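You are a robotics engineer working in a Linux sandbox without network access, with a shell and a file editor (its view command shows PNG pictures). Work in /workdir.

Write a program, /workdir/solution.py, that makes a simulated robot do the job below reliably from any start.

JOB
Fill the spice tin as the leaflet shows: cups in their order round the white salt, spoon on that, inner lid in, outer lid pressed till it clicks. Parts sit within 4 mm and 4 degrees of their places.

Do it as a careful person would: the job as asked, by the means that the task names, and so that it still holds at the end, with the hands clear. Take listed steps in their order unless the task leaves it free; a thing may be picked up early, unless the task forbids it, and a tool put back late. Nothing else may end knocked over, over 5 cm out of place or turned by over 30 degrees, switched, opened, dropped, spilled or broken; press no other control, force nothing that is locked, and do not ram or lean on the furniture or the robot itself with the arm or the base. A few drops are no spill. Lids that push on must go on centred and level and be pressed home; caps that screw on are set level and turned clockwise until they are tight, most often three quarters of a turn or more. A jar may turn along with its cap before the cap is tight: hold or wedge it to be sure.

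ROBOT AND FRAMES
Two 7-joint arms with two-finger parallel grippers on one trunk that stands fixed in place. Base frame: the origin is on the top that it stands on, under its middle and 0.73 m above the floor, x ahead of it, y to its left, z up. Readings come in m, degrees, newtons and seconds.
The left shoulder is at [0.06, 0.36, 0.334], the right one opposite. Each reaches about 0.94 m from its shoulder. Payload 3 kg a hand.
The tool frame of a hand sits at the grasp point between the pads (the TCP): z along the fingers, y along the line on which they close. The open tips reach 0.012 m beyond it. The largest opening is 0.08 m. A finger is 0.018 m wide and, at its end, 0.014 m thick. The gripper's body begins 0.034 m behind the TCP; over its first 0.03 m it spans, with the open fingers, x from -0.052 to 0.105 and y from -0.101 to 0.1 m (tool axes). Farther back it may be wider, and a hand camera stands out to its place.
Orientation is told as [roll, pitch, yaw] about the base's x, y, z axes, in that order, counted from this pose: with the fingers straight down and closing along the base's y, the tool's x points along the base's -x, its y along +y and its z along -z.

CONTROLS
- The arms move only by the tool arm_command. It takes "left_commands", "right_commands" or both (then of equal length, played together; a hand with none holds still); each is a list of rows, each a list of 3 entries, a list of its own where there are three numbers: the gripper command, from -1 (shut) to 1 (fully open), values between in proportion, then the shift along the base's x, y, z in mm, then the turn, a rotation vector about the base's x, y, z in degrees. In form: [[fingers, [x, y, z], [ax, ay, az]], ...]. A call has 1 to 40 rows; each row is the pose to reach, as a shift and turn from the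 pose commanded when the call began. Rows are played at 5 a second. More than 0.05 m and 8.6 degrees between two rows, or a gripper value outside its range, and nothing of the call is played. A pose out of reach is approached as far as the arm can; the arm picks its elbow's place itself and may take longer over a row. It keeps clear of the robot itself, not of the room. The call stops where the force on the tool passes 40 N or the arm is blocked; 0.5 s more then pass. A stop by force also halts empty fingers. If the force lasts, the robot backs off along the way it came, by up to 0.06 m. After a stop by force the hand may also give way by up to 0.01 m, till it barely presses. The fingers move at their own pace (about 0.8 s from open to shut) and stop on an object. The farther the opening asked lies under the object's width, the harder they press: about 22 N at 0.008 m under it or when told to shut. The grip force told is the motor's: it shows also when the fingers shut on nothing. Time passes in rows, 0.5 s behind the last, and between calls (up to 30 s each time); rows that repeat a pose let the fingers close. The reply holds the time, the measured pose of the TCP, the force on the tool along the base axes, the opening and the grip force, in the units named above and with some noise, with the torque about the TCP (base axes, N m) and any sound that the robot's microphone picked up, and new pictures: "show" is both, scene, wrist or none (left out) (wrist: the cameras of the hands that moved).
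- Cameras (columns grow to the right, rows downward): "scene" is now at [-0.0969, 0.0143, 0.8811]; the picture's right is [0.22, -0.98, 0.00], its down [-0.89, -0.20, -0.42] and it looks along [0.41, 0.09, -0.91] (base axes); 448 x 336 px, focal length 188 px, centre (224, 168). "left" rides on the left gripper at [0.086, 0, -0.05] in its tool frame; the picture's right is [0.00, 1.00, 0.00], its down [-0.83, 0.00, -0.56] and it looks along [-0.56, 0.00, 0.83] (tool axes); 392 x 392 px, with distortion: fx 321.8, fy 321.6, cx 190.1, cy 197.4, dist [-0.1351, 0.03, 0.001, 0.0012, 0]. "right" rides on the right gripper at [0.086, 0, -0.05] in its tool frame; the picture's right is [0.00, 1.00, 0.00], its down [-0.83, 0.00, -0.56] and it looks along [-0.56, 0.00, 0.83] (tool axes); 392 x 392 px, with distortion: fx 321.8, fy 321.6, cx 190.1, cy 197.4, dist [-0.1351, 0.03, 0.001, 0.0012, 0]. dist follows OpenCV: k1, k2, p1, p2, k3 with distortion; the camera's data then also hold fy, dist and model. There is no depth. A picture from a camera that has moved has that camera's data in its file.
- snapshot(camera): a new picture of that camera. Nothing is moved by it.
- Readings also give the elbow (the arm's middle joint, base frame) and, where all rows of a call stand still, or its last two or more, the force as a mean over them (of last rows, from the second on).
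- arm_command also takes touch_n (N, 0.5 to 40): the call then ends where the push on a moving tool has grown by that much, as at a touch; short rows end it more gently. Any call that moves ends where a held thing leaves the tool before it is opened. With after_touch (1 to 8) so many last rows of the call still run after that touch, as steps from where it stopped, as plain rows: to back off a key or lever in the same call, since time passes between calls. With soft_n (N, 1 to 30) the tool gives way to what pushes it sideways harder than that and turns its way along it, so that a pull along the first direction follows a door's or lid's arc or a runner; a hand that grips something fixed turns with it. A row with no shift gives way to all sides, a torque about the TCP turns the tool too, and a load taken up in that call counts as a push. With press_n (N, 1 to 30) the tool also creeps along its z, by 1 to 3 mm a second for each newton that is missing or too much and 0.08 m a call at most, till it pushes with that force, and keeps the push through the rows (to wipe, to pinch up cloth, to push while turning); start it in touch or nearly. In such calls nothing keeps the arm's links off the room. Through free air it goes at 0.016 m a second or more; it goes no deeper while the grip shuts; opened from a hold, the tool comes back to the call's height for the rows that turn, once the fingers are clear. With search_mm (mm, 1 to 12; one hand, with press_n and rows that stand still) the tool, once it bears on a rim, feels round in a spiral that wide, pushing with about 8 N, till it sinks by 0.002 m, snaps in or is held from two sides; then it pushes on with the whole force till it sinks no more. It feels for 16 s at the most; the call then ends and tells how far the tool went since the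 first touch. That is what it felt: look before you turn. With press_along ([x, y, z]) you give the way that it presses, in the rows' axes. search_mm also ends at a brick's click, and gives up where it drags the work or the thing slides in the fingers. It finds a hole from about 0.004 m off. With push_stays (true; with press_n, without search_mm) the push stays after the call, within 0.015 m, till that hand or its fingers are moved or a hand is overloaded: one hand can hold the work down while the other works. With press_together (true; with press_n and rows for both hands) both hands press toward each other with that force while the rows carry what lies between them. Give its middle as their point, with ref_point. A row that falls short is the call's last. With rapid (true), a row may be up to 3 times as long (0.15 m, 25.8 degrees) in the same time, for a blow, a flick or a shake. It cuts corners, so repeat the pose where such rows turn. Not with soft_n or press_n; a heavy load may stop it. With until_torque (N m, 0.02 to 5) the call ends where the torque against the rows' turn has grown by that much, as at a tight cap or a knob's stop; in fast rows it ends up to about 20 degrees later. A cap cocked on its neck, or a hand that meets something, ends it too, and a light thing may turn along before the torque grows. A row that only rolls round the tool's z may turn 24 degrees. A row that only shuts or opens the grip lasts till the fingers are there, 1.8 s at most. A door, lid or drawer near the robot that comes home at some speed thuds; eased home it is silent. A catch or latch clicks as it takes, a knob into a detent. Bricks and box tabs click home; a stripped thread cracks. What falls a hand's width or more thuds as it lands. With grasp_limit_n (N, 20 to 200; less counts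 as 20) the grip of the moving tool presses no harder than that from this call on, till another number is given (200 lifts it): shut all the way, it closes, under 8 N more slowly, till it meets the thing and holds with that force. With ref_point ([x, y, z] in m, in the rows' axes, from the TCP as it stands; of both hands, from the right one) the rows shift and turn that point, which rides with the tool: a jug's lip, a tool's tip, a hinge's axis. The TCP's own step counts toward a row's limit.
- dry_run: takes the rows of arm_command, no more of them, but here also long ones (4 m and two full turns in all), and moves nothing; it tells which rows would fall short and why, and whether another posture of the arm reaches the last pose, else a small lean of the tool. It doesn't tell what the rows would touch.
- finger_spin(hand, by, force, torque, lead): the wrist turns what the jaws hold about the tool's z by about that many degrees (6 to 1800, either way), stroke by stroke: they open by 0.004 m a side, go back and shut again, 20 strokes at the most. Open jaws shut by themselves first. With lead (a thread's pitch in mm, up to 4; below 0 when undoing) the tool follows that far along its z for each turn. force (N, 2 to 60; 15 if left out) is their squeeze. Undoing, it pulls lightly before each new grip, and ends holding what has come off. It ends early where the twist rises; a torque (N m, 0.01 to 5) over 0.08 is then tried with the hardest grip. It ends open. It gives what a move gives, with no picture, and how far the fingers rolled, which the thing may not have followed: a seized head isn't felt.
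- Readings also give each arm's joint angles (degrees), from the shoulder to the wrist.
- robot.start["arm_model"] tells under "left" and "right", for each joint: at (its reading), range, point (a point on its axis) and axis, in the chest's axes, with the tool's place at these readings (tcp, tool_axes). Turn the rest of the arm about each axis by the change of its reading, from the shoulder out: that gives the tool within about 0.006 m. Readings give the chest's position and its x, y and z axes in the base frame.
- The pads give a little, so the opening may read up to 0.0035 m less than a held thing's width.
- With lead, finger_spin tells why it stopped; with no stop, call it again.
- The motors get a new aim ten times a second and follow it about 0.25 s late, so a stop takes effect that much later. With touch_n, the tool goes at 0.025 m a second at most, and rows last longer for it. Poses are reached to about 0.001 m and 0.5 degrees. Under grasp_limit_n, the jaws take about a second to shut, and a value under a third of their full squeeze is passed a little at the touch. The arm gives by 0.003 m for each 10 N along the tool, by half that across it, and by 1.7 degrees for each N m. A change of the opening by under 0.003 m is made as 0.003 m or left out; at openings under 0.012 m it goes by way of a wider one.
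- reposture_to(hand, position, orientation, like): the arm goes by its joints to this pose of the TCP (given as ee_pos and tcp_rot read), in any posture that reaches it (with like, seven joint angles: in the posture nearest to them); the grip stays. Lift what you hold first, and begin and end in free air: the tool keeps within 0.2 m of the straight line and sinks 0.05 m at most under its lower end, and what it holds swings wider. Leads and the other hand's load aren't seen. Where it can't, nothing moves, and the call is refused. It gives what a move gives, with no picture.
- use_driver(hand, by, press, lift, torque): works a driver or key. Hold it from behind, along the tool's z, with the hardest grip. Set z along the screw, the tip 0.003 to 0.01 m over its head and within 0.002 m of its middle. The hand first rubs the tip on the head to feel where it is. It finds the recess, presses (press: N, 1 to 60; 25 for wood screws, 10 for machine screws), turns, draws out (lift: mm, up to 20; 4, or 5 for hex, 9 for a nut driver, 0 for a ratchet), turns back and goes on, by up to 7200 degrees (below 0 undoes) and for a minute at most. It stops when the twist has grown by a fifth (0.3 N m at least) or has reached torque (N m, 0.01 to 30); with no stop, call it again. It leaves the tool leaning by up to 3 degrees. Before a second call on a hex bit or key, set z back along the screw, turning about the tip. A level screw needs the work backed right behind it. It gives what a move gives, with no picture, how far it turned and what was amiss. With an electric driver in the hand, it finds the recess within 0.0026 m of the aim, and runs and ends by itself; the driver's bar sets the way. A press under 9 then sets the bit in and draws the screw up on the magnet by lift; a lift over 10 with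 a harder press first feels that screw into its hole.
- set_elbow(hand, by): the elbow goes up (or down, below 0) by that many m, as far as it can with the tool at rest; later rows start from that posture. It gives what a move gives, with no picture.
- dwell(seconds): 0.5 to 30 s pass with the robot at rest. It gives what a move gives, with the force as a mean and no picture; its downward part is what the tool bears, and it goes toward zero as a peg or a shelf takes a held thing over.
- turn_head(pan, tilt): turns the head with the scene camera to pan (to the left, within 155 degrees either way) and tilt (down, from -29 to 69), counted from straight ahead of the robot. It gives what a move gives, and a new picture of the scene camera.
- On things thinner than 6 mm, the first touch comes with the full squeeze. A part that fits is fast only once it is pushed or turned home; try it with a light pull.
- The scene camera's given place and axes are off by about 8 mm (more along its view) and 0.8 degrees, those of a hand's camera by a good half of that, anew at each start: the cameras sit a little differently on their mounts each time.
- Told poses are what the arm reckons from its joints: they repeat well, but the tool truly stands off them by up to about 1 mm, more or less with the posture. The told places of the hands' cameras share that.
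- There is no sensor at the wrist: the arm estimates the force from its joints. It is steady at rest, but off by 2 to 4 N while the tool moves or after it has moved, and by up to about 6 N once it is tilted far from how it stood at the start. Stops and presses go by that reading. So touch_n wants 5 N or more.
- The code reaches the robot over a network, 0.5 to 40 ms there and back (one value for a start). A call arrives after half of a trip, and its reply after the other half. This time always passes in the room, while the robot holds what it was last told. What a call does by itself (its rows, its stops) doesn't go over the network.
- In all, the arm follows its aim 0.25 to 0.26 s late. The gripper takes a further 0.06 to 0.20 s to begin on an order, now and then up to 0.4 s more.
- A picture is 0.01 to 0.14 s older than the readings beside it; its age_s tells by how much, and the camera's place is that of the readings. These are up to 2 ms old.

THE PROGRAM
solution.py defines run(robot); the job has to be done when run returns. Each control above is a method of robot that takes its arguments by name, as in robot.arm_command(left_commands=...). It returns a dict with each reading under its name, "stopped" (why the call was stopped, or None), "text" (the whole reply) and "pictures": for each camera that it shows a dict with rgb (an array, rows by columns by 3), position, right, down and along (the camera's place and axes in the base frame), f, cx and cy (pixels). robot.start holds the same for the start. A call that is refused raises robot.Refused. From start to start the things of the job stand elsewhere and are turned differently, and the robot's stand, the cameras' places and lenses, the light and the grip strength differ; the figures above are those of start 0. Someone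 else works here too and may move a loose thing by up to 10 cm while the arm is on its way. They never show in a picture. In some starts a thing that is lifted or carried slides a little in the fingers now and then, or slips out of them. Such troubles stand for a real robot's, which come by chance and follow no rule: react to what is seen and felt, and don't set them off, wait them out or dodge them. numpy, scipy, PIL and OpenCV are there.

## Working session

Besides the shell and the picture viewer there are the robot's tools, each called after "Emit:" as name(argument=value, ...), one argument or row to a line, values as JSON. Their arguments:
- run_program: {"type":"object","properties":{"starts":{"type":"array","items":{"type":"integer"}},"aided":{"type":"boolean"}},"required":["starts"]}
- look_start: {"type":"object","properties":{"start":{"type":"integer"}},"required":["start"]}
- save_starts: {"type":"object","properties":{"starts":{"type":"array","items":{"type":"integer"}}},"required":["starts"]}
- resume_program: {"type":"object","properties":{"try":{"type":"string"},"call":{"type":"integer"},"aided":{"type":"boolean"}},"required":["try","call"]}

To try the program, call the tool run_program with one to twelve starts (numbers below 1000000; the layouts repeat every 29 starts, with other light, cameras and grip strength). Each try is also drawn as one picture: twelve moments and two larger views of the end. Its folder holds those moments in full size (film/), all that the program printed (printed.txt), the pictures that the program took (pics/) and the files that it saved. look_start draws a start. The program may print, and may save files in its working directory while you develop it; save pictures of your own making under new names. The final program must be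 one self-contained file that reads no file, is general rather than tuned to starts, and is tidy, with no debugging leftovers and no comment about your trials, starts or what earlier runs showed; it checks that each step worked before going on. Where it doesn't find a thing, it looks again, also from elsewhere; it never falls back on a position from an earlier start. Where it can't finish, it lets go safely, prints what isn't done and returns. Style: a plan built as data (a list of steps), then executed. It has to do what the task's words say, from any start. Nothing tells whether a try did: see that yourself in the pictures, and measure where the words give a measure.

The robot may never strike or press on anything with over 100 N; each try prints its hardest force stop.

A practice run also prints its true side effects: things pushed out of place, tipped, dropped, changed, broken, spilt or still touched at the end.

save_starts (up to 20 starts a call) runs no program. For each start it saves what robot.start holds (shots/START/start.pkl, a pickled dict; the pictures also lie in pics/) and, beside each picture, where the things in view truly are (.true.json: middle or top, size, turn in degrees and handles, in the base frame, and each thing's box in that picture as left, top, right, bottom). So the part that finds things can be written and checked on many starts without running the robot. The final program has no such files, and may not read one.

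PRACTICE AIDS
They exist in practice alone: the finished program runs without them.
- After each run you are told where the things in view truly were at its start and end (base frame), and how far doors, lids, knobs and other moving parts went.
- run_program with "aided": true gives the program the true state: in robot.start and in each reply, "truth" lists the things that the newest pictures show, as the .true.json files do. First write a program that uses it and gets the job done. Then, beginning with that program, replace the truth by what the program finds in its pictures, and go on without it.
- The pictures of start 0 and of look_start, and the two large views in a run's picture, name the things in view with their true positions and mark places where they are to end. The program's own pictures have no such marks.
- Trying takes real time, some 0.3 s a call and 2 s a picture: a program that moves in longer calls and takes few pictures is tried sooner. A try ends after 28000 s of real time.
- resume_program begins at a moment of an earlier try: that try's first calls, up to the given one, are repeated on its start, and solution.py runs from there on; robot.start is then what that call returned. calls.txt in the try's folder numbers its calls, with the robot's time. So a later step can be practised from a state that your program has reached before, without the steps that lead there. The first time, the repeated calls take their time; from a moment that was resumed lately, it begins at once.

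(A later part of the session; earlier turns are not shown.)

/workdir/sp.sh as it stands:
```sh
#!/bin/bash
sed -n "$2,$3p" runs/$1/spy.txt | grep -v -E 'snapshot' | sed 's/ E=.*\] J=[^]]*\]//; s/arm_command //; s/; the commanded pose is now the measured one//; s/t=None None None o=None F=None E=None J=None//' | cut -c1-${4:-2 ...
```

View /workdir/runs/029_start23/film.png

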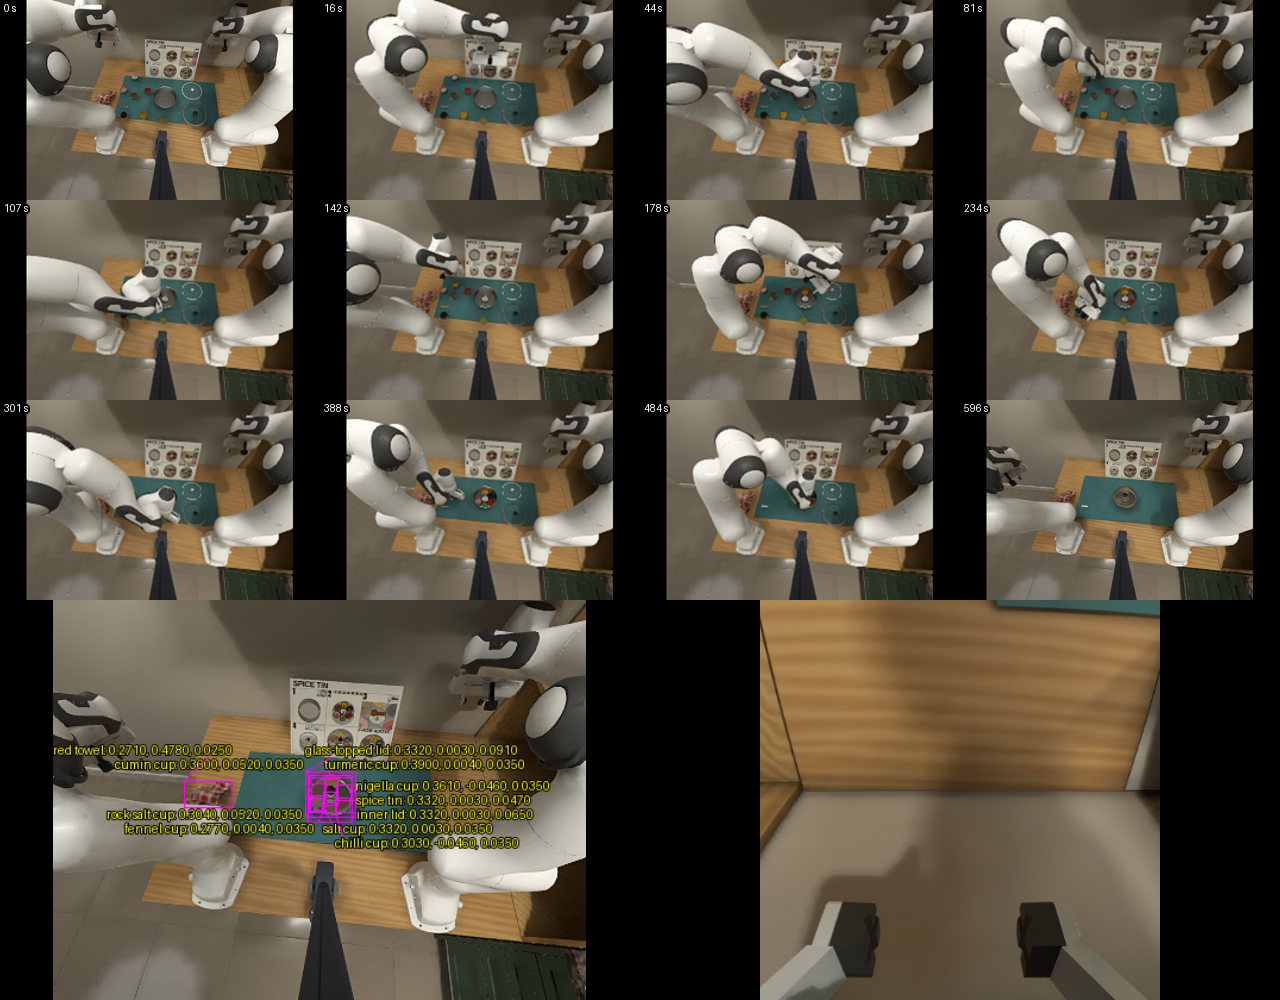

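Emit:
look_start(
  start=23,
)

```text
time: 0.0
left_ee_pos: [0.5347, 0.3976, 0.3425]
left_tcp_rot: [0.0, 0.0, 0.0]
left_force: [0.0, 0.0, 0.0]
left_ft_torque: [0.0, 0.0, 0.0]
left_opening: 0.08
left_grip_force: 0.0
left_joint angles: [-5.2, -12.6, 0.6, 131.1, 0.2, 61.5, -4.6]
left_elbow: [0.072, 0.36, 0.6601]
right_ee_pos: [0.6944, -0.3599, 0.2406]
right_tcp_rot: [0.0, 0.0, 0.0]
right_force: [0.0, 0.0, 0.0]
right_ft_torque: [0.0, 0.0, 0.0]
right_opening: 0.08
right_grip_force: 0.1
right_joint angles: [0.6, 20.0, -0.7, 105.4, 0.3, 54.6, -0.2]
right_elbow: [0.2459, -0.359, 0.6031]
chest position: [-0.0001, -0.0001, 0.3341]
chest axes: [[1.0, 0.0, 0.0], [0.0, 1.0, 0.0], [0.0, 0.0, 1.0]]
head pan, tilt: [5.4, 63.8]
pictures: runs/030_start23/pics/000_scene.png, runs/030_start23/pics/000_right.png, runs/030_start23/pics/000_left.png
```

View /workdir/runs/030_start23/pics/000_scene.png

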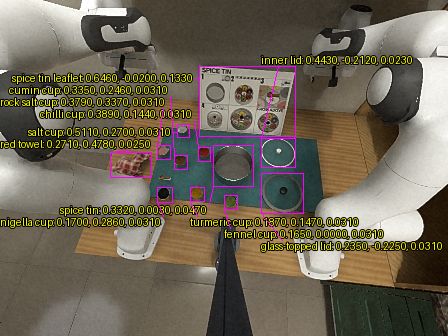

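```bash
cd /workdir; ls runs/030_start23/pics; cat runs/030_start23/pics/000_scene.json | head -c 1500; ./sp.sh 029_start28 329 366 200; ls /workdir/pics
```

```text
000_left.json
000_left.png
000_right.json
000_right.png
000_scene.json
000_scene.png
{"position": [-0.0934, 0.0063, 0.8829], "right": [0.0936, -0.9956, 0.0], "down": [-0.8931, -0.084, -0.4419], "along": [0.4399, 0.0414, -0.8971], "f": 206.8, "cx": 224.0, "cy": 168.0, "age_s": 0.03}329 right {'touch_n': 6} t=574.9 [0.2291, -0.3311, 0.042] [0.6, 35.0, 9.0] o=0.0522 F=[0.5, 1.2, 1.0] 
330 right {} t=576.6 [0.2292, -0.3311, 0.042] [0.5, 35.1, 8.9] o=0.0311 F=[-0.2, 1.2, 0.0] 
331 right {} t=577.3 [0.2292, -0.3312, 0.0419] [0.5, 35.1, 9.0] o=0.0311 F=[0.1, -0.7, 1.8] 
332 right {} t=578.9 [0.246, -0.3282, 0.0967] [0.5, 35.0, 8.8] o=0.0311 F=[-1.5, 0.5, -1.7] 
333 right {} t=583.8 [0.3452, -0.0206, 0.1275] [0.1, 35.6, 49.9] o=0.0311 F=[-2.4, -3.8, 0.9] 
334 right {} t=584.5 [0.3467, -0.0204, 0.1274] [0.9, 35.2, 50.1] o=0.0311 F=[-3.3, -2.9, -0.5] 
335 right {'touch_n': 6} t=587.2 [0.3477, -0.0205, 0.1134] [0.9, 35.5, 50.0] o=0.0311 F=[-1.3, 1.0, -1.7] stopped in row 10 (right hand): the force on the tool changed by as much as was asked; the com
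336 right {} t=588.1 [0.3485, -0.0198, 0.1173] [0.8, 34.8, 50.4] o=0.0311 F=[-1.5, -0.3, -0.8] 
337 right {'touch_n': 6} t=589.7 [0.3486, -0.0199, 0.1119] [0.4, 35.1, 50.3] o=0.0311 F=[-1.9, 1.3, -0.3] stopped in row 5 (right hand): the force on the tool changed by as much as was asked; the comm
338 right {} t=590.6 [0.3488, -0.0204, 0.1161] [0.8, 34.7, 50.0] o=0.0311 F=[-0.5, 1.5, -2.0] 
339 right {'touch_n': 6} t=592.1 [0.3486, -0.0198, 0.1115] [0.8, 35.1, 50.0] o=0.0311 F=[-1.1, 1.4, -1.5] stopped in row 5 (right hand): the force on the tool changed by as much as was asked; the comm
340 right {} t=593.0 [0.3467, -0.019, 0.1159] [0.3, 34.8, 49.7] o=0.0311 F=[-0.8, 0.1, -1.3] 
341 right {'touch_n': 6} t=594.8 [0.3466, -0.0192, 0.1103] [0.6, 35.1, 49.9] o=0.0311 F=[-0.9, -0.1, 1.1] stopped in row 4 (right hand): the force on the tool changed by as much as was asked; the comm
342 right {} t=595.7 [0.346, -0.0208, 0.1139] [0.4, 34.6, 50.3] o=0.0311 F=[-0.9, 0.0, -0.3] 
343 right {'touch_n': 6} t=597.0 [0.347, -0.0201, 0.1092] [0.3, 35.1, 50.2] o=0.0311 F=[-1.4, -0.1, 3.9] 
344 right {'touch_n': 6} t=598.2 [0.3477, -0.0192, 0.109] [0.4, 35.1, 50.3] o=0.0311 F=[-1.4, 0.7, 0.9] stopped in row 4 (right hand): the force on the tool changed by as much as was asked; the comman
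345 right {} t=599.1 [0.3455, -0.0227, 0.1131] [0.2, 34.4, 49.7] o=0.0311 F=[-1.4, 0.5, -1.8] 
346 right {} t=599.8 [0.347, -0.021, 0.113] [0.5, 35.5, 49.9] o=0.0311 F=[-1.4, 1.0, -1.4] 
347 right {'touch_n': 6} t=601.2 [0.3473, -0.0209, 0.11] [0.8, 35.5, 50.0] o=0.0311 F=[-1.7, 1.7, 0.6] stopped in row 3 (right hand): the force on the tool changed by as much as was asked; the command
348 right {} t=602.1 [0.3484, -0.0218, 0.1133] [0.3, 34.9, 50.2] o=0.0311 F=[-1.5, 0.9, -0.7] 
349 right {'touch_n': 6} t=603.8 [0.3475, -0.0214, 0.1101] [1.0, 34.9, 50.7] o=0.0311 F=[-2.2, 3.0, 2.1] stopped in row 4 (right hand): the force on the tool changed by as much as was asked; the comma
350 right {} t=604.7 [0.3502, -0.0194, 0.1139] [-0.1, 35.2, 49.6] o=0.0311 F=[-1.4, 0.2, -1.3] 
351 right {'touch_n': 6} t=606.0 [0.3495, -0.0183, 0.1103] [0.3, 35.2, 49.5] o=0.0311 F=[-2.8, 2.3, 1.4] stopped in row 4 (right hand): the force on the tool changed by as much as was asked; the comma
352 right {} t=607.0 [0.3487, -0.0187, 0.1141] [-0.2, 34.9, 49.6] o=0.0311 F=[0.0, 1.2, -2.3] 
353 right {'touch_n': 6} t=608.7 [0.3484, -0.0188, 0.1091] [0.1, 35.1, 49.9] o=0.0311 F=[-1.8, 0.1, -0.9] stopped in row 4 (right hand): the force on the tool changed by as much as was asked; the comm
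354 right {} t=609.6 [0.3453, -0.0197, 0.1127] [0.0, 35.1, 49.8] o=0.0311 F=[-0.6, 1.1, -1.7] 
355 right {'touch_n': 6} t=611.1 [0.3466, -0.0194, 0.1095] [-0.4, 35.1, 49.5] o=0.0311 F=[-0.2, -0.2, 1.4] stopped in row 3 (right hand): the force on the tool changed by as much as was asked; the com
356 right {} t=612.0 [0.3444, -0.0216, 0.1132] [1.2, 34.9, 50.4] o=0.0311 F=[-0.9, 1.8, -1.3] 
357 right {'touch_n': 6} t=613.3 [0.345, -0.0215, 0.1115] [0.6, 35.1, 49.8] o=0.0311 F=[-0.3, -0.1, -0.9] stopped in row 3 (right hand): the force on the tool changed by as much as was asked; the comm
358 right {} t=614.2 [0.347, -0.0223, 0.1157] [1.4, 34.9, 50.8] o=0.0311 F=[-1.9, 0.8, -1.8] 
359 right {'touch_n': 6} t=615.6 [0.3476, -0.0226, 0.1099] [1.4, 34.9, 50.8] o=0.0311 F=[-1.2, 0.6, 1.3] stopped in row 4 (right hand): the force on the tool changed by as much as was asked; the comma
360 right {} t=616.5 [0.3494, -0.0221, 0.1137] [0.6, 35.1, 49.9] o=0.0311 F=[-1.1, 1.3, -0.7] 
361 right {'touch_n': 6} t=618.1 [0.3486, -0.0209, 0.1101] [1.0, 35.3, 50.2] o=0.0311 F=[-3.2, 1.2, 0.1] stopped in row 4 (right hand): the force on the tool changed by as much as was asked; the comma
362 right {} t=624.1 [0.2505, -0.3284, 0.072] [-0.6, 33.9, 8.4] o=0.0311 F=[4.6, -0.7, -1.2] stopped in row 26 (right hand): the force on the tool passed its limit at 40 N (the readings are from after
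363 right {'touch_n': 6} t=626.0 [0.2509, -0.3289, 0.0635] [-0.6, 34.1, 8.7] o=0.0311 F=[5.3, -0.2, 0.5] stopped in row 7 (right hand): the force on the tool changed by as much as was asked; the comma
364 right {} t=628.3 [0.2514, -0.3289, 0.064] [-0.6, 33.8, 8.7] o=0.0462 F=[-0.2, 0.9, 0.5] 
365 right {} t=629.0 [0.2513, -0.3289, 0.064] [-0.6, 33.8, 8.7] o=0.0462 F=[-0.2, 0.9, 0.4] 
366 right {} t=630.3 [0.2485, -0.3287, 0.0746] [-0.4, 34.2, 8.3] o=0.0462 F=[-0.3, 0.6, -1.3] 
```

```bash
cd /workdir && cat mk.sh && wc -l src/* && cat src/0_head.py src/a_motion.py src/c_plan.py
```

```text
#!/bin/bash
cat src/0_head.py src/a_motion.py src/c_plan.py src/b_vision.py src/d_table.py src/e_job.py > solution.py
cp solution.py clean.py
if [ "$1" != "" ]; then cat spy.py $1 >> solution.py; fi
python3 -m pyflakes solution.py 2>/dev/null; python3 -c "import ast;ast.parse(open('solution.py').read())"
   56 src/0_head.py
  228 src/a_motion.py
  182 src/b_vision.py
  140 src/c_plan.py
  194 src/d_table.py
  388 src/e_job.py
 1188 total
"""Fills the spice tin: seven cups, the spoon, the inner lid and the outer lid.

Lengths are in metres and angles in degrees, in the base frame. Things are found by their rims in the pictures of
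the hand cameras. A part that can't be taken from straight above is first set down where it can.
"""
from collections import namedtuple
from contextlib import contextmanager, suppress
from copy import copy
from itertools import cycle, product

import cv2
import numpy as np
from scipy.ndimage import gaussian_filter1d, maximum_filter
from scipy.optimize import least_squares, linear_sum_assignment
from scipy.spatial.transform import Rotation

UP = np.array([0.0, 0.0, 1.0])

# The leaflet: the bearing of each cup from the salt, and where the spoon's bowl points.
CUP_BEARINGS = {"salt": None, "turmeric": 0, "nigella": -60, "chilli": -120, "fennel": 180, "rock salt": 120, "cumin": 60}
CUP_CIRCLE = 0.0565
SPOON_BEARING = 90
SPOON_LEAD = 0.0012  # The spoon goes this far towards its bowl, so that the fingers have room in the salt's cup.

# How the spices look beside the teal board: the shares of red and of green, and the brightness.
TEAL = np.array([65, 100, 98], np.float32)
SPICE_COLOURS = {"salt": (0.345, 0.34, 1.65), "turmeric": (0.575, 0.39, 0.95), "nigella": (0.35, 0.33, 0.27),
                 "chilli": (0.68, 0.195, 0.72), "fennel": (0.375, 0.435, 0.9), "rock salt": (0.42, 0.30, 1.55),
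                 "cumin": (0.50, 0.33, 0.6)}

BOARD_TOP = 0.012
BOARD_HALF = np.array([0.19, 0.39])
LEAFLET_SLOPE, LEAFLET_HALF_WIDTH = 1.39, 0.24
SHOULDER_ROOM = 0.33
TRAVEL_HEIGHT = 0.17
HOVER = 0.085
SPARE_TRIES = 8

# Where the left hand looks over the table (its spot, with y counted from the board's middle, its yaw and its lean),
# and how that tour is shifted for further looks.
TOUR = [((0.40, 0.40, 0.29), 0, 40), ((0.40, 0.27, 0.29), 0, 40), ((0.40, 0.14, 0.29), 0, 40),
        ((0.40, 0.01, 0.29), 0, 40), ((0.41, -0.05, 0.29), -70, 0), ((0.29, -0.07, 0.29), -95, 0)]
TOUR_SHIFTS = [(0.0, 0.0, 0.0), (0.03, -0.05, 0.04), (-0.02, 0.05, 0.03)]
# How a hand looks at the tin's rim to calibrate its camera: swing, distance, lean and shift aside.
TIN_VIEWS = [(-70, 0.10, 0, 0.0), (-35, 0.17, 10, 0.02), (0, 0.07, 25, 0.0), (0, 0.17, 10, -0.03),
             (35, 0.13, 20, -0.03), (70, 0.12, 0, 0.02)]


class Trouble(Exception):
    """Something did not go as it should."""


class Rethink(Trouble):
    """A part is seen well, but not as the move was planned for."""


# ---------------------------------------------------------------- poses and arms

def turn(vector):
    """Rotation matrix of a rotation vector."""
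    return Rotation.from_rotvec(vector, degrees=True).as_matrix()


def heading(degrees):
    return np.array([np.cos(np.radians(degrees)), np.sin(np.radians(degrees)), 0.0])


def bearing(vector):
    return np.degrees(np.arctan2(vector[1], vector[0]))


def wrap(angle, about=0.0):
    return about + (angle - about + 180) % 360 - 180


def gap(a, b):
    """Level distance between two points."""
    return float(np.hypot(a[0] - b[0], a[1] - b[1]))


def at_height(point, z):
    return np.array([point[0], point[1], z])


def tilt(axis):
    return float(np.degrees(np.arccos(np.clip(axis[2], -1, 1))))


def lean_towards(direction, degrees):
    """Level rotation vector that tips the vertical towards a bearing."""
    return degrees * heading(direction + 90)


def lean_of(axis):
    """Level rotation vector that takes the vertical to an axis."""
    return lean_towards(bearing(axis), tilt(axis))


def spokes(count):
    angles = np.linspace(0, 2 * np.pi, count, endpoint=False)
    return np.stack([np.cos(angles), np.sin(angles), 0 * angles], -1)


def grid(centre, half_x, half_y, step):
    xs, ys = np.meshgrid(np.arange(-half_x, half_x + 1e-9, step), np.arange(-half_y, half_y + 1e-9, step), indexing="ij")
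    return centre + np.stack([xs, ys, 0 * xs], -1)


class Pose:
    """A tool pose: fingers down, turned by yaw about the vertical, then leaned."""

    def __init__(self, pos, yaw=0.0, lean=(0.0, 0.0, 0.0)):
        self.pos, self.yaw, self.lean = np.array(pos, float), float(yaw), np.array(lean, float)
        self.rot = turn(self.lean) @ turn(self.yaw * UP)
        self.axes = self.rot * [-1, 1, -1]

    @staticmethod
    def of(pos, rot, near_yaw):
        lean = lean_of(rot[:, 2])
        return Pose(pos, wrap(bearing((turn(lean).T @ rot)[:, 0]), near_yaw), lean)

    def at(self, pos):
        return Pose(pos, self.yaw, self.lean)

    def shifted(self, shift):
        return self.at(self.pos + shift)

    def backed(self, distance):
        return self.shifted(-distance * self.axes[:, 2])

    def swung(self, degrees):
        return Pose(self.pos, self.yaw + degrees, turn(degrees * UP) @ self.lean)

    def blend(self, other, share):
        yaw = self.yaw + share * (other.yaw - self.yaw)
        first, last = self.swung(yaw - self.yaw), other.swung(yaw - other.yaw)
        return Pose(self.pos + share * (other.pos - self.pos), yaw, first.lean + share * (last.lean - first.lean))


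class Arm:
    """One arm with its gripper and camera."""

    def __init__(self, robot, name):
        self.robot, self.name = robot, name
        start = robot.start
        model = start["arm_model"][name]
        self.shoulder, self.sense = np.add(start["chest position"], model["point"][0]), model["axis"][0][2]
        self.mount = np.zeros(6)
        self.held = None
        self.snaps = 0
        self.read(start)
        self.aim, self.width = self.pose, self.opening

    def read(self, reply):
        pos = np.array(reply[self.name + "_ee_pos"])
        rot = Rotation.from_euler("xyz", reply[self.name + "_tcp_rot"], degrees=True).as_matrix()
        self.pose = Pose.of(pos, rot, self.outward(pos))
        self.opening, self.joints = reply[self.name + "_opening"], reply[self.name + "_joint angles"]
        self.snaps += any(line.startswith("heard") and ("snap" in line or "click" in line)
                          for line in reply.get("text", "").splitlines())

    def holds(self):
        return self.held is not None and self.held.grip.size[0] < self.opening < self.held.grip.size[1]

    def outward(self, point):
        return bearing(point - self.shoulder)

    def reach(self, point):
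        return gap(point, self.shoulder)

    def suits(self, pose):
        """A quick guess at whether the arm can take a pose."""
        wrist = pose.backed(0.21).pos
        other = self.shoulder * [1, -1, 1]
        return (max(0.285, self.reach(pose.pos) - 0.03) < self.reach(wrist) < 0.77
                and min(gap(pose.pos, other), gap(wrist, other)) > 0.25 and abs(pose.yaw - self.outward(pose.pos)) < 100)

    def pushed_out(self, point, reach):
        return point + max(0, reach - self.reach(point)) * heading(self.outward(point))

    def gate(self, pose, height):
        """The way in to a pose: above the things and clear of the shoulder."""
        pos = self.pushed_out(pose.pos, SHOULDER_ROOM)
        return pose.at(at_height(pos, max(pos[2], height)))

    def route(self, start, goal, height=TRAVEL_HEIGHT):
        return [self.gate(start, height), self.gate(goal, height), goal]

    def path(self, stops, step, twist):
        """Poses through the stops, in short steps, bent round the arm's own shoulder."""
        poses = []
        for start, stop in zip([self.aim, *stops], stops):
            least = min(self.reach(start.pos), self.reach(stop.pos), SHOULDER_ROOM)
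            line = np.array([self.pushed_out(point, least) for point in np.linspace(start.pos, stop.pos, 41)])
            length = 40 * np.linalg.norm(np.diff(line, axis=0), axis=1).max()
            swing = abs(stop.yaw - start.yaw) + np.linalg.norm(stop.lean - start.swung(stop.yaw - start.yaw).lean)
            count = int(np.ceil(max(1, length / step, swing / twist)))
            blends = (start.blend(stop, k / count) for k in range(1, count + 1))
            poses += [pose.at(self.pushed_out(pose.pos, least)) for pose in blends]
        return poses

    def rows(self, poses):
        rows, last = [], np.zeros(3)
        fingers = float(np.clip(self.width / 0.04 - 1, -1, 1))
        for pose in poses:
            vector = Rotation.from_matrix(pose.rot @ self.aim.rot.T).as_rotvec(degrees=True)
            other = vector * (1 - 360 / max(np.linalg.norm(vector), 1e-6))
            last = min(vector, other, key=lambda v: np.linalg.norm(v - last))
            rows.append([fingers, (1000 * (pose.pos - self.aim.pos)).tolist(), last.tolist()])
        return {self.name + "_commands": rows}

    def can_follow(self, stops):
        return "every row is in reach" in self.robot.dry_run(**self.rows(self.path(stops, 0.15, 45)[:40]))["text"]

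    def play(self, poses, **options):
        """Plays the poses; returns why the arm stopped early, or None."""
        for first in range(0, len(poses), 40):
            part = poses[first:first + 40]
            reply = self.robot.arm_command(**self.rows(part), **options)
            self.read(reply)
            self.aim = part[-1]
            if reply["stopped"] or np.linalg.norm(self.aim.pos - self.pose.pos) > 0.002:
                self.aim = self.pose
            if reply["stopped"]:
                return reply["stopped"]
        return None

    def move(self, *stops):
        """Moves through free air."""
        why = self.play(self.path(stops, 0.022 if self.held else 0.03, 6))
        if not why and self.aim is self.pose and np.linalg.norm(stops[-1].pos - self.pose.pos) < 0.02:
            why = self.play(self.path(stops[-1:], 0.01, 3))
        if why or np.linalg.norm(stops[-1].pos - self.pose.pos) > 0.003:
            raise Trouble(f"the {self.name} arm did not get through: {why or 'the pose is out of reach'}")

    def untwist(self):
        """Brings the empty arm into its plainest posture, high over where it stands."""
        yaw = self.outward(self.aim.pos)
        pose = self.gate(Pose(self.aim.pos, yaw), 0.2)
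        like = [self.sense * yaw, self.joints[1], 0, self.joints[3], 0, abs(self.joints[5]), 0]
        with suppress(self.robot.Refused):
            self.read(self.robot.reposture_to(hand=self.name, position=pose.pos.tolist(), orientation=[0, 0, yaw], like=like))
            self.aim = self.pose

    def travel(self, goal):
        if abs(self.joints[4]) > 100:
            self.move(self.gate(self.aim, TRAVEL_HEIGHT))
            self.untwist()
        self.move(*self.route(self.aim, goal))

    def stand_over(self, point):
        """Goes high over a point and untwists the shoulder, which winds up as the arm goes to and fro."""
        yaw = self.outward(point)
        pose = self.gate(Pose(self.shoulder * [1, 1, 0] + min(self.reach(point), 0.6) * heading(yaw), yaw), 0.2)
        if np.linalg.norm(pose.pos - self.aim.pos) > 0.02:
            self.travel(pose)
        if abs(self.joints[2]) > 15:
            self.untwist()

    def feel(self, goal, step=0.002):
        """Moves slowly towards a pose; tells whether it touched something on the way."""
        return self.play(self.path([goal], step, 2), touch_n=6) is not None

    def set_jaws(self, width):
        """Opens or shuts the jaws, and waits till they stand still."""
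        self.width = width
        for rows in (4, 1, 1, 1):
            before = self.opening
            self.play([self.aim] * rows)
            if rows == 1 and abs(self.opening - before) < 0.0004:
                break

    def look(self):
        return View(self.robot.snapshot(camera=self.name)["pictures"][self.name], self)

    def tour(self, poses):
        """Yields the views from those of the poses that the empty hand can go to."""
        self.width = 0.08
        for pose in poses:
            if self.can_follow(self.route(self.aim, pose)):
                self.travel(pose)
                yield self.look()


# ---------------------------------------------------------------- things and grips

def circle(radius, depth):
    return radius * spokes(96) - depth * UP


def polygon(corners):
    """Evenly spaced points round a closed chain of corners."""
    chain = np.array([*corners, corners[0]])
    way = np.cumsum([0, *np.linalg.norm(np.diff(chain, axis=0), axis=1)])
    return np.stack([np.interp(np.linspace(0, way[-1], 96, endpoint=False), way, column) for column in chain.T], -1)


# Outline: (radius, depth under the top) of each step of a thing. Stretch: how far that is drawn out to both ends.
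# Rim: points round the edge that shows in pictures, with the metal or wood on their left.
# Seat: height of its top over the tin's foot.
Shape = namedtuple("Shape", "height outline rim seat stretch", defaults=[None, 0.0])
BOARD = Shape(BOARD_TOP, [(0.0, 0.0)], polygon(np.sign(spokes(8)[1::2]) * [*BOARD_HALF, 0]))
TIN = Shape(0.070, [(0.0875, 0.0)], circle(0.087, 0.001))
CUP = Shape(0.038, [(0.027, 0.0)], circle(0.0269, 0.0017), 0.042)
MOUTH = CUP._replace(rim=circle(0.0248, 0.001)[::-1])  # Among other cups only the inner edge of a cup's rim is clear.
BOWL, BOWL_OFFSET = Shape(0.010, [(0.010, 0.0)], circle(0.01, 0.001)), 0.012
HANDLE = [(0.001, 0.004, -0.003), (-0.022, 0.004, -0.003), (-0.022, -0.004, -0.003), (0.001, -0.004, -0.003)]
SPOON = Shape(0.010, BOWL.outline, polygon([*(BOWL.rim[np.arange(-40, 41)] + [BOWL_OFFSET, 0, 0]), *HANDLE]),
              0.034, BOWL_OFFSET)
REST = Shape(0.008, [(0.007, 0.0)], None, None, 0.020)
INNER_LID = Shape(0.021, [(0.082, 0.018), (0.011, 0.0)], circle(0.082, 0.018), 0.063)
OUTER_LID = Shape(0.037, [(0.0915, 0.023), (0.016, 0.0)], circle(0.0909, 0.027), 0.098)

# The motions that a fit may give to a thing.
SLIDE, SPIN, ROCK, FLOAT = (np.eye(6)[rows] for rows in ([0, 1], [0, 1, 5], [0, 1, 3, 4], [0, 1, 2]))


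class Thing:
    """A thing: the middle of its top (None while it is not found), its axis and its turn about that."""

    def __init__(self, name, shape, top=None, axis=UP, yaw=0.0):
        self.name, self.shape = name, shape
        self.top, self.axis, self.yaw = top, axis, yaw

    def adopt(self, other):
        self.top, self.axis, self.yaw = (other.top, other.axis, other.yaw) if other else (None, UP, 0.0)

    def frame(self):
        return turn(lean_of(self.axis)) @ turn(self.yaw * UP)

    def rim(self):
        return self.top + self.shape.rim @ self.frame().T

    def leans(self):
        return tilt(self.axis) > 3

    def span(self):
        return self.shape.outline[0][0] + self.shape.stretch

    def foot(self):
        """Points round the thing's underside."""
        return self.top + (self.span() * spokes(24) - self.shape.height * UP) @ self.frame().T

    def distance(self, points):
        """How far each point stays from the thing."""
        local = (points - self.top) @ self.frame()
        radial = np.hypot(np.maximum(np.abs(local[:, 0]) - self.shape.stretch, 0), local[:, 1])
        return np.min([np.maximum(radial - radius, local[:, 2] + depth) for radius, depth in self.shape.outline], axis=0)

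    def rise(self, axis):
        """The height of the top over the lowest point, with such an axis."""
        return self.shape.height * axis[2] + self.shape.outline[0][0] * np.hypot(*axis[:2])

    def stances(self, floor, tilts=(0,)):
        """The thing at the origin, resting on a floor and tipped to all sides by these tilts."""
        axes = [turn(lean_towards(side, angle)) @ UP for angle in tilts for side in range(0, 360, 45 if angle else 360)]
        return [Thing(self.name, self.shape, (floor + self.rise(axis)) * UP, axis) for axis in axes]

    def shifted(self, shift):
        return Thing(self.name, self.shape, self.top + shift, self.axis, self.yaw)

    def moved(self, motion):
        """The thing shifted (mm), rocked on its floor about x and y, and turned about its axis."""
        axis = turn([motion[3], motion[4], 0]) @ self.axis
        top = self.top + 0.001 * motion[:3] + (self.rise(axis) - self.rise(self.axis)) * UP
        return Thing(self.name, self.shape, top, axis, self.yaw + motion[5])

    def freedom(self):
        return SPIN if self.shape.stretch else ROCK if tilt(self.axis) > 7.5 else SLIDE


# Approach, hold, release: openings to ask for. Size: the openings that tell of a good hold.
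# Depth: of the fingertips under the part's top. Along: of the grip from the spoon's middle, towards its bowl.
# Yaw: of the tool from the spoon, or half a turn more. Leans: of the tool from the part's axis.
Grip = namedtuple("Grip", "approach hold release size depth along yaw leans")
INSIDE_CUP = Grip(0.0, 0.022, 0.0125, (0.017, 0.0210), 0.0114, 0.0, None, [0])
ROUND_CUP = Grip(0.072, 0.0, 0.068, (0.048, 0.058), 0.016, 0.0, None, [0, -22, -11, 11, 22, 31, 38, 44, 50, 56, 62])
SPOON_HANDLE = Grip(0.025, 0.0, 0.0115, (0.004, 0.0095), 0.008, -0.0065, 0, [0])
SPOON_ENDS = Grip(0.06, 0.0, 0.056, (0.038, 0.047), 0.0085, 0.0, 90, [0, 10, 20, 27, 34, 41, 48])
INNER_KNOB = Grip(0.042, 0.0, 0.034, (0.017, 0.025), 0.0155, 0.0, None, [0, 10, 20, 28])
OUTER_KNOB = Grip(0.052, 0.0, 0.046, (0.025, 0.035), 0.0215, 0.0, None, [0, 10, 20, 28, 35, 42, 49])


def grasp_pose(thing, grip, yaw, lean):
    """The tool pose for a grip at about this yaw, leaned about the line on which the jaws close."""
    if grip.yaw is not None:
        yaw += wrap(2 * (thing.yaw + grip.yaw - yaw)) / 2
    tip = 0.012 * np.cos(np.radians(lean)) + 0.009 * abs(np.sin(np.radians(lean)))
    rot = turn(lean_of(thing.axis)) @ Pose(thing.top, yaw, lean_towards(yaw, lean)).rot
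    return Pose.of(thing.top + (tip - grip.depth) * thing.axis + grip.along * heading(thing.yaw), rot, yaw)


def carried(pose, thing, place, swing=0.0):
    """The tool pose that stands a thing, now held at a pose, upright at a place."""
    change = turn(swing * UP) @ turn(-lean_of(thing.axis))
    return Pose.of(place + change @ (pose.pos - thing.top), change @ pose.rot, pose.yaw + swing)


def lifted(pose):
    return pose.shifted(0.03 * UP).backed(0.03)


def block(xs, ys, zs):
    sides = [np.linspace(low, high, int((high - low) / 0.016) + 2) for low, high in (xs, ys, zs)]
    return np.stack(np.meshgrid(*sides), -1).reshape(-1, 3)


def finger_points(opening):
    """Points of both fingers, in the tool's axes."""
    half = opening / 2
    finger = np.vstack([block((-0.009, 0.009), (half, half + 0.0145), (-0.008, 0.012)),
                        block((-0.01, 0.01), (half, half + 0.02), (-0.02, -0.02)),
                        block((-0.011, 0.011), (half, half + 0.027), (-0.033, -0.033))])
    return np.vstack([finger, finger * [1, -1, 1]])


NO_POINTS = np.zeros((0, 3))
# The gripper's body, the box on its back, the camera and the wrist.
HAND_POINTS = np.vstack([block((-0.024, 0.024), (-0.103, 0.103), (-0.066, -0.034)),
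                         block((-0.053, -0.03), (-0.02, 0.02), (-0.08, -0.044)),
                         block((0.04, 0.106), (-0.018, 0.018), (-0.044, -0.044)),
                         block((-0.065, 0.065), (-0.103, 0.103), (-0.105, -0.105)),
                         block((-0.055, -0.055), (-0.055, 0.055), (-0.26, -0.12))])
```

```bash
cd /workdir && cat src/e_job.py
```

```text
# ---------------------------------------------------------------- the job

Step = namedtuple("Step", "parts grip rough_grip inspect press")
Move = namedtuple("Move", "arm grip yaw lean")
Hold = namedtuple("Hold", "part grip origin seen_at")


class Job:
    """The two arms at work on the table."""

    def __init__(self, robot):
        self.robot, self.table = robot, Table()
        self.left, self.right = self.arms = Arm(robot, "left"), Arm(robot, "right")
        self.tours = cycle(TOUR_SHIFTS)
        self.surveyed = False
        self.measured_by = None
        self.already_set_out = []
        self.clicked = False

    def done(self, part):
        return self.table.in_place(part) and (self.clicked or part is not self.table.outer_lid)

    # Looking round

    def park(self, arm):
        board = self.table.board.top
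        beside = -0.36 if board is None else min(-0.36, board[1] - 0.43)
        park = Pose([0.3, 0.7, 0.24], 45) if arm is self.left else Pose([0.62, beside, 0.29])
        if gap(arm.aim.pos, park.pos) > 0.01:
            arm.travel(park)

    def use(self, arm):
        self.park(self.right if arm is self.left else self.left)
        return arm

    def find_board(self):
        for arm in self.arms:
            self.park(arm)
        views = [View(self.robot.snapshot(camera="scene")["pictures"]["scene"])]
        for pan in (0, -35, 35):
            if self.table.find_board(views):
                return
            views.append(View(self.robot.turn_head(pan=pan, tilt=60)["pictures"]["scene"]))
        raise Trouble("the board was not found")

    def measure_tin(self, arm, tin):
        """Finds the tin's exact place as this arm reckons it, and how the arm's camera sits."""
        self.use(arm).stand_over(tin.top)
        poses = []
        for swing, distance, lean, aside in TIN_VIEWS:
            yaw = arm.outward(tin.top) + swing
            poses.append(Pose(tin.top + aside * heading(yaw + 90), yaw, lean_towards(yaw, lean)).backed(distance))
        seen = calibrate(arm, list(arm.tour(poses)), tin)
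        if seen:
            self.table.move_tin(seen)
        elif self.table.tin.top is None or not arm.mount.any():
            raise Trouble("the tin's rim was not seen well enough")
        self.measured_by = arm

    def look_into_tin(self, arm):
        """A view from straight above the tin."""
        top = self.table.tin.top
        poses = [Pose(top + 0.11 * UP + 0.035 * heading(yaw), yaw, lean_towards(yaw, 34))
                 for yaw in arm.outward(top) + np.array([0, -45, 45])]
        for view in arm.tour(pose for pose in poses if self.table.room([pose], finger_points(0.08)) > 0.01):
            return view
        raise Trouble("there is no way to look into the tin")

    def survey(self):
        """Finds the tin and all that is not in its place; for what it misses, it looks again from elsewhere."""
        table = self.table
        if table.board.top is None:
            self.find_board()
        for part in table.parts:
            if not self.done(part):
                part.adopt(None)
        for _ in TOUR_SHIFTS:
            arm, middle = self.use(self.left), table.board.top * [0, 1, 0] + next(self.tours)
            views = list(arm.tour(Pose(middle + spot, yaw, lean_towards(yaw, lean)) for spot, yaw, lean in TOUR))
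            table.find_board(views)
            self.measure_tin(arm, table.find_tin(views))
            table.find_board(views)
            table.recognise(views, [self.look_into_tin(arm).into(table.tin)])
            if all(part.top is not None for part in table.parts):
                break
        self.surveyed, self.already_set_out = True, []

    def inspect(self, arm, parts):
        """Finds parts anew in the tin, measured from its rim in the same view."""
        table, known = self.table, copy(self.table.tin)
        view = self.look_into_tin(arm)
        seen = refine([view], [known])
        if seen is None or gap(seen.top, known.top) > 0.004:
            raise Trouble("the tin has moved")
        table.move_tin(seen)
        for part in parts:
            part.adopt(None)
        table.recognise([], [view.into(seen)])
        table.move_tin(known)
        for part in parts:
            if part.top is None:
                raise Trouble(f"the {part.name} is not to be seen in the tin")

    def confirm(self, arm, part):
        """Corrects a part's place by a look from where the hand stands."""
        known = copy(part)
        part.adopt(self.table.sight([arm.look()], known))
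        if part.top is None:
            raise Trouble(f"the {part.name} is not where it was")
        if np.linalg.norm(part.top - known.top) > 0.007 or part.leans() != known.leans():
            raise Rethink(f"the {part.name} lies otherwise than it seemed")

    # Choosing a move

    def moves(self, arm, part, grip, margin):
        """The ways to take a part that keep a margin to other things, the plainest first."""
        table, found = self.table, []
        outward = arm.outward(part.top)
        fingers = NO_POINTS if table.in_tin(part) else finger_points(max(grip.approach, grip.size[1]))
        yaws = outward + np.arange(-90, 91, 15) if grip.yaw is None else part.yaw + grip.yaw + np.array([0, 180])
        if table.by_wall(part):
            yaws = bearing(part.top - table.tin.top) + np.array([0, 180])
        for yaw in wrap(yaws, outward):
            for lean in grip.leans:
                pose = grasp_pose(part, grip, yaw, lean)
                if not arm.suits(pose):
                    continue
                room = table.room([pose, pose.backed(HOVER / 2), pose.backed(HOVER)], fingers, part)
                if room >= margin:
                    cost = np.linalg.norm(pose.lean) + 0.08 * abs(yaw - outward) - 600 * min(room, 0.02)
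                    found.append((cost, Move(arm, grip, yaw, lean)))
        return [move for _, move in sorted(found, key=lambda entry: entry[0])]

    def choose(self, arm, part, grip, margin, goal_for):
        """The first move that the arm can follow from taking the part to setting it down, and that last pose."""
        for move in self.moves(arm, part, grip, margin)[:16]:
            pose = grasp_pose(part, grip, move.yaw, move.lean)
            goal = goal_for(pose)
            if goal is None:
                continue
            self.use(arm).stand_over(part.top)
            closer = pose.shifted(-0.007 * heading(arm.outward(part.top)))
            stops = (arm.route(arm.aim, pose.backed(HOVER)) + [closer, lifted(pose)]
                     + arm.route(lifted(pose), goal.shifted(0.05 * UP)) + [goal, goal.backed(HOVER)])
            if arm.can_follow(stops):
                return move, goal
        return None, None

    def tin_goal(self, arm, part, pose):
        """The tool pose that sets a part, held at a pose, in its place."""
        place = self.table.place_of(part)
        outward = arm.outward(place)
        slot = CUP_BEARINGS.get(part.name)
        if part.shape is SPOON:
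            swings = [wrap(SPOON_BEARING - part.yaw + pose.yaw, outward) - pose.yaw]
            place = place + SPOON_LEAD * heading(SPOON_BEARING)
        elif slot is not None:
            swings = sorted(wrap(np.array([slot, slot + 180]), outward) - pose.yaw, key=lambda s: abs(s + pose.yaw - outward))
        else:
            swings = outward - pose.yaw + np.array([0, -40, 40, -80, 80])
        goals = (carried(pose, part, place, swing) for swing in swings)
        return next((goal for goal in goals if arm.suits(goal) and self.table.room([goal], NO_POINTS, part) > 0), None)

    def free_goal(self, arm, step, part, margin, pose):
        """The tool pose that sets a part down on the board, at a spot from which it can go into the tin."""
        table, found = self.table, []
        others = [thing for thing in table.things() if thing is not part]
        for spot in grid(table.board.top, *(BOARD_HALF - part.span() - 0.02), 0.028).reshape(-1, 3):
            place = at_height(spot, BOARD_TOP + part.shape.height)
            free = min(gap(place, thing.top) - thing.span() for thing in others) - part.span()
            if free < 0.02 or not 0.34 < arm.reach(place) < 0.6 or spot[0] > table.board.top[0] + 0.1:
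                continue
            for swing in arm.outward(place) - pose.yaw + np.array([0, -45, 45, -85, 85]):
                goal = carried(pose, part, place, swing)
                if arm.suits(goal) and arm.suits(goal.backed(HOVER)):
                    room = table.room([goal, goal.backed(HOVER / 2)], finger_points(step.rough_grip.approach), part)
                    if room >= margin:
                        score = min(room, 0.02) + 0.3 * min(free, 0.06) - 0.02 * gap(place, part.top) - 0.00003 * abs(swing)
                        found.append((score, goal, Thing(part.name, part.shape, place, UP, part.yaw + swing)))
        for _, goal, moved in sorted(found, key=lambda entry: -entry[0])[:60]:
            if any(self.tin_goal(hand, moved, grasp_pose(moved, step.grip, move.yaw, move.lean))
                   for hand in self.arms for move in self.moves(hand, moved, step.grip, 0.004)):
                return goal
        return None

    # Taking and setting down

    def take(self, part, move):
        arm, grip = move.arm, move.grip
        if self.measured_by is not arm:
            self.measure_tin(arm, self.table.tin)
            arm.stand_over(part.top)
        arm.width = min(grip.approach, grip.release) if self.table.in_tin(part) else grip.approach
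        arm.travel(grasp_pose(part, *move[1:]).backed(HOVER))
        for distance, stride in ((max(0.04, 0.7 * part.span()), 0.005), (0, 0.002)):
            if not self.table.by_wall(part):
                self.confirm(arm, part)
            pose = grasp_pose(part, *move[1:]).backed(distance)
            arm.feel(pose, stride)
            if np.linalg.norm(arm.pose.pos - pose.pos) > 0.003:
                raise Trouble(f"the hand did not get to the {part.name}")
        arm.set_jaws(grip.hold)
        centred = pose.axes[:, :2] if grip is INSIDE_CUP else pose.axes[:, 1:2]
        part.top = part.top + centred @ centred.T @ (arm.pose.pos - pose.pos)
        arm.held = Hold(part, grip, pose, arm.pose)
        self.check_hold(arm)
        arm.move(arm.aim.shifted(0.015 * UP), lifted(pose))
        self.check_hold(arm)

    def check_hold(self, arm):
        """Checks that the part is still in the fingers, and moves it along with them."""
        part, before = arm.held.part, arm.held.seen_at
        if not arm.holds():
            raise Trouble(f"the {part.name} is not in the fingers")
        change = arm.pose.rot @ before.rot.T
        part.top, part.axis = arm.pose.pos + change @ (part.top - before.pos), change @ part.axis
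        part.yaw = bearing(change @ heading(part.yaw))
        arm.held = arm.held._replace(seen_at=arm.pose)

    def carry(self, arm, goal):
        """Carries the held part to a pose, no higher than it has to go."""
        part = arm.held.part
        tips = np.vstack([finger_points(arm.opening), (part.foot() - arm.pose.pos) @ arm.pose.axes])
        for height in np.linspace(0.07, TRAVEL_HEIGHT, 11):
            route = arm.route(arm.aim, goal, height)
            if self.table.room(arm.path(route[:2], 0.02, 10)[1:], tips, part) > 0.012:
                break
        arm.move(*route)
        self.check_hold(arm)

    def set_down(self, arm, goal):
        """Lowers the held part till it rests; tells how far above the goal that is."""
        if not arm.feel(goal.shifted(0.005 * UP)):
            arm.feel(goal.shifted(-0.006 * UP), 0.001)
        self.check_hold(arm)
        return arm.pose.pos[2] - goal.pos[2]

    def seat(self, arm, goal):
        """Lowers the held part into its place. Where it lands on a rim, it is tried a little to each side."""
        for nudge in [np.zeros(3), *0.0012 * spokes(12)[::2], *0.0024 * spokes(12)[1::2]]:
            target = goal.shifted(nudge)
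            if nudge.any():
                above = arm.pose.pos[2] + 0.004
                arm.move(arm.aim.at(at_height(arm.aim.pos, above)), target.at(at_height(target.pos, above)))
            if self.set_down(arm, target) < 0.0035:
                return
        raise Trouble(f"the {arm.held.part.name} does not go down into its place")

    def press_home(self, arm, snaps):
        """Presses the held lid down till more snaps than these have been heard."""
        for force in (12, 20, 30):
            arm.play([arm.aim] * 10, press_n=force, press_along=[0, 0, -1])
            self.check_hold(arm)
            self.clicked = arm.snaps > snaps
            if self.clicked:
                return
        raise Trouble("the outer lid did not click")

    def let_go(self, arm):
        arm.set_jaws(arm.held.grip.release)
        arm.held = None
        clear = arm.aim.shifted(0.012 * UP)
        arm.play(arm.path([clear], 0.004, 2))
        arm.move(clear.backed(HOVER - 0.012))

    def set_out(self, arm, step, part, margin):
        """Moves a part to a free spot on the board; tells whether there was a way to."""
        grip = step.grip if self.table.in_tin(part) else step.rough_grip
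        move, goal = self.choose(arm, part, grip, margin, lambda pose: self.free_goal(arm, step, part, margin, pose))
        if move is None:
            return False
        pose = grasp_pose(part, *move[1:])
        place = goal.pos + goal.rot @ pose.rot.T @ (part.top - pose.pos)
        self.take(part, move)
        goal = carried(arm.pose, part, place, goal.yaw - arm.pose.yaw)
        self.carry(arm, goal.shifted(0.03 * UP))
        if self.set_down(arm, goal) > 0.02:
            raise Trouble(f"something is in the way of the {part.name}")
        self.let_go(arm)
        part.top, part.axis = place, UP
        self.already_set_out.append(part)
        self.confirm(arm, part)
        return True

    def put_in(self, arm, step, part):
        """Takes a part and sets it in its place; tells whether there was a way to."""
        table = self.table
        move, goal = self.choose(arm, part, step.grip, 0.002, lambda pose: self.tin_goal(arm, part, pose))
        if move is None:
            return False
        self.take(part, move)
        place, snaps = table.place_of(part), arm.snaps
        self.carry(arm, goal.shifted((table.tin.top[2] + 0.016 + part.shape.height - place[2]) * UP))
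        if step.inspect and not table.tin_stands(arm.look()):
            raise Trouble("the tin has moved")
        goal = self.tin_goal(arm, part, arm.pose)
        if goal is None:
            raise Trouble(f"the {part.name} lies askew in the fingers")
        off_wall = 0.04 * (table.tin.top - place)
        arm.move(goal.at(at_height(goal.pos + off_wall, arm.aim.pos[2])))
        self.seat(arm, goal)
        if step.press:
            self.press_home(arm, snaps)
        self.let_go(arm)
        part.top, part.axis = place, UP
        if step.inspect:
            self.inspect(arm, list(filter(table.in_tin, step.parts)))
        else:
            self.confirm(arm, part)
            part.top = place
        return True

    def advance(self, step):
        """Moves the first part that has a clear way: with the left arm and with ample room, if that can be.

        A part goes to a free spot first if it leans, can't be taken from above, or is in the tin out of turn.
        """
        table = self.table
        undone = [part for part in step.parts if not self.done(part)]
        for arm, margin, part in product(self.arms, (0.012, 0.003), undone):
            if part.top is None or table.blocked(part) and not table.in_tin(part):
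                continue
            ready = not part.leans() and not table.blocked(part)
            if ready and self.put_in(arm, step, part):
                return
            helps = not ready or step.rough_grip is not step.grip and part not in self.already_set_out
            if helps and self.set_out(arm, step, part, margin):
                return
        raise Trouble(f"the {undone[0].name} " + ("was not found" if undone[0].top is None else "is out of reach"))

    def make_safe(self):
        """Puts back what is still held and takes the hands up."""
        for arm in self.arms:
            if arm.held:
                part, origin = arm.held.part, arm.held.origin
                if arm.holds() and gap(arm.pose.pos, origin.pos) > 0.01:
                    with self.reporting():
                        arm.move(*arm.route(arm.aim, lifted(origin)), origin.shifted(0.02 * UP))
                if arm.holds():
                    arm.feel(arm.aim.at(at_height(arm.aim.pos, 0.012)))
                part.adopt(None)
                self.let_go(arm)
            elif arm.aim.pos[2] < 0.15:
                arm.move(arm.aim.backed(HOVER / 2))

    @contextmanager
    def reporting(self):
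        """Tells of a trouble and goes on; after it, the table has to be looked over again."""
        try:
            yield
        except (Trouble, self.robot.Refused) as trouble:
            print("Trouble:", trouble)
            self.surveyed = self.surveyed and isinstance(trouble, Rethink)

    def execute(self, step):
        """Works at a step till it is done and checked; tells whether it is."""
        for _ in range(2 * len(step.parts) + SPARE_TRIES):
            with self.reporting():
                if not self.surveyed:
                    self.survey()
                if not all(map(self.done, step.parts)):
                    self.advance(step)
                if all(map(self.done, step.parts)):
                    return True
                continue
            with self.reporting():
                self.make_safe()
        return False


def build_plan(table):
    """The steps in their order. Within a step, a part that has no clear way waits for the others."""
    return [Step(table.cups, INSIDE_CUP, ROUND_CUP, inspect=True, press=False),
            Step([table.spoon], SPOON_HANDLE, SPOON_ENDS, inspect=True, press=False),
            Step([table.inner_lid], INNER_KNOB, INNER_KNOB, inspect=False, press=False),
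            Step([table.outer_lid], OUTER_KNOB, OUTER_KNOB, inspect=False, press=True)]


def run(robot):
    job = Job(robot)
    for step in build_plan(job.table):
        if not job.execute(step):
            break
    for arm in job.arms:
        with job.reporting():
            job.park(arm)
    undone = [part.name for part in job.table.parts if not job.done(part)]
    print("Not done: " + ", ".join(undone) if undone else "The tin is filled and closed.")
```

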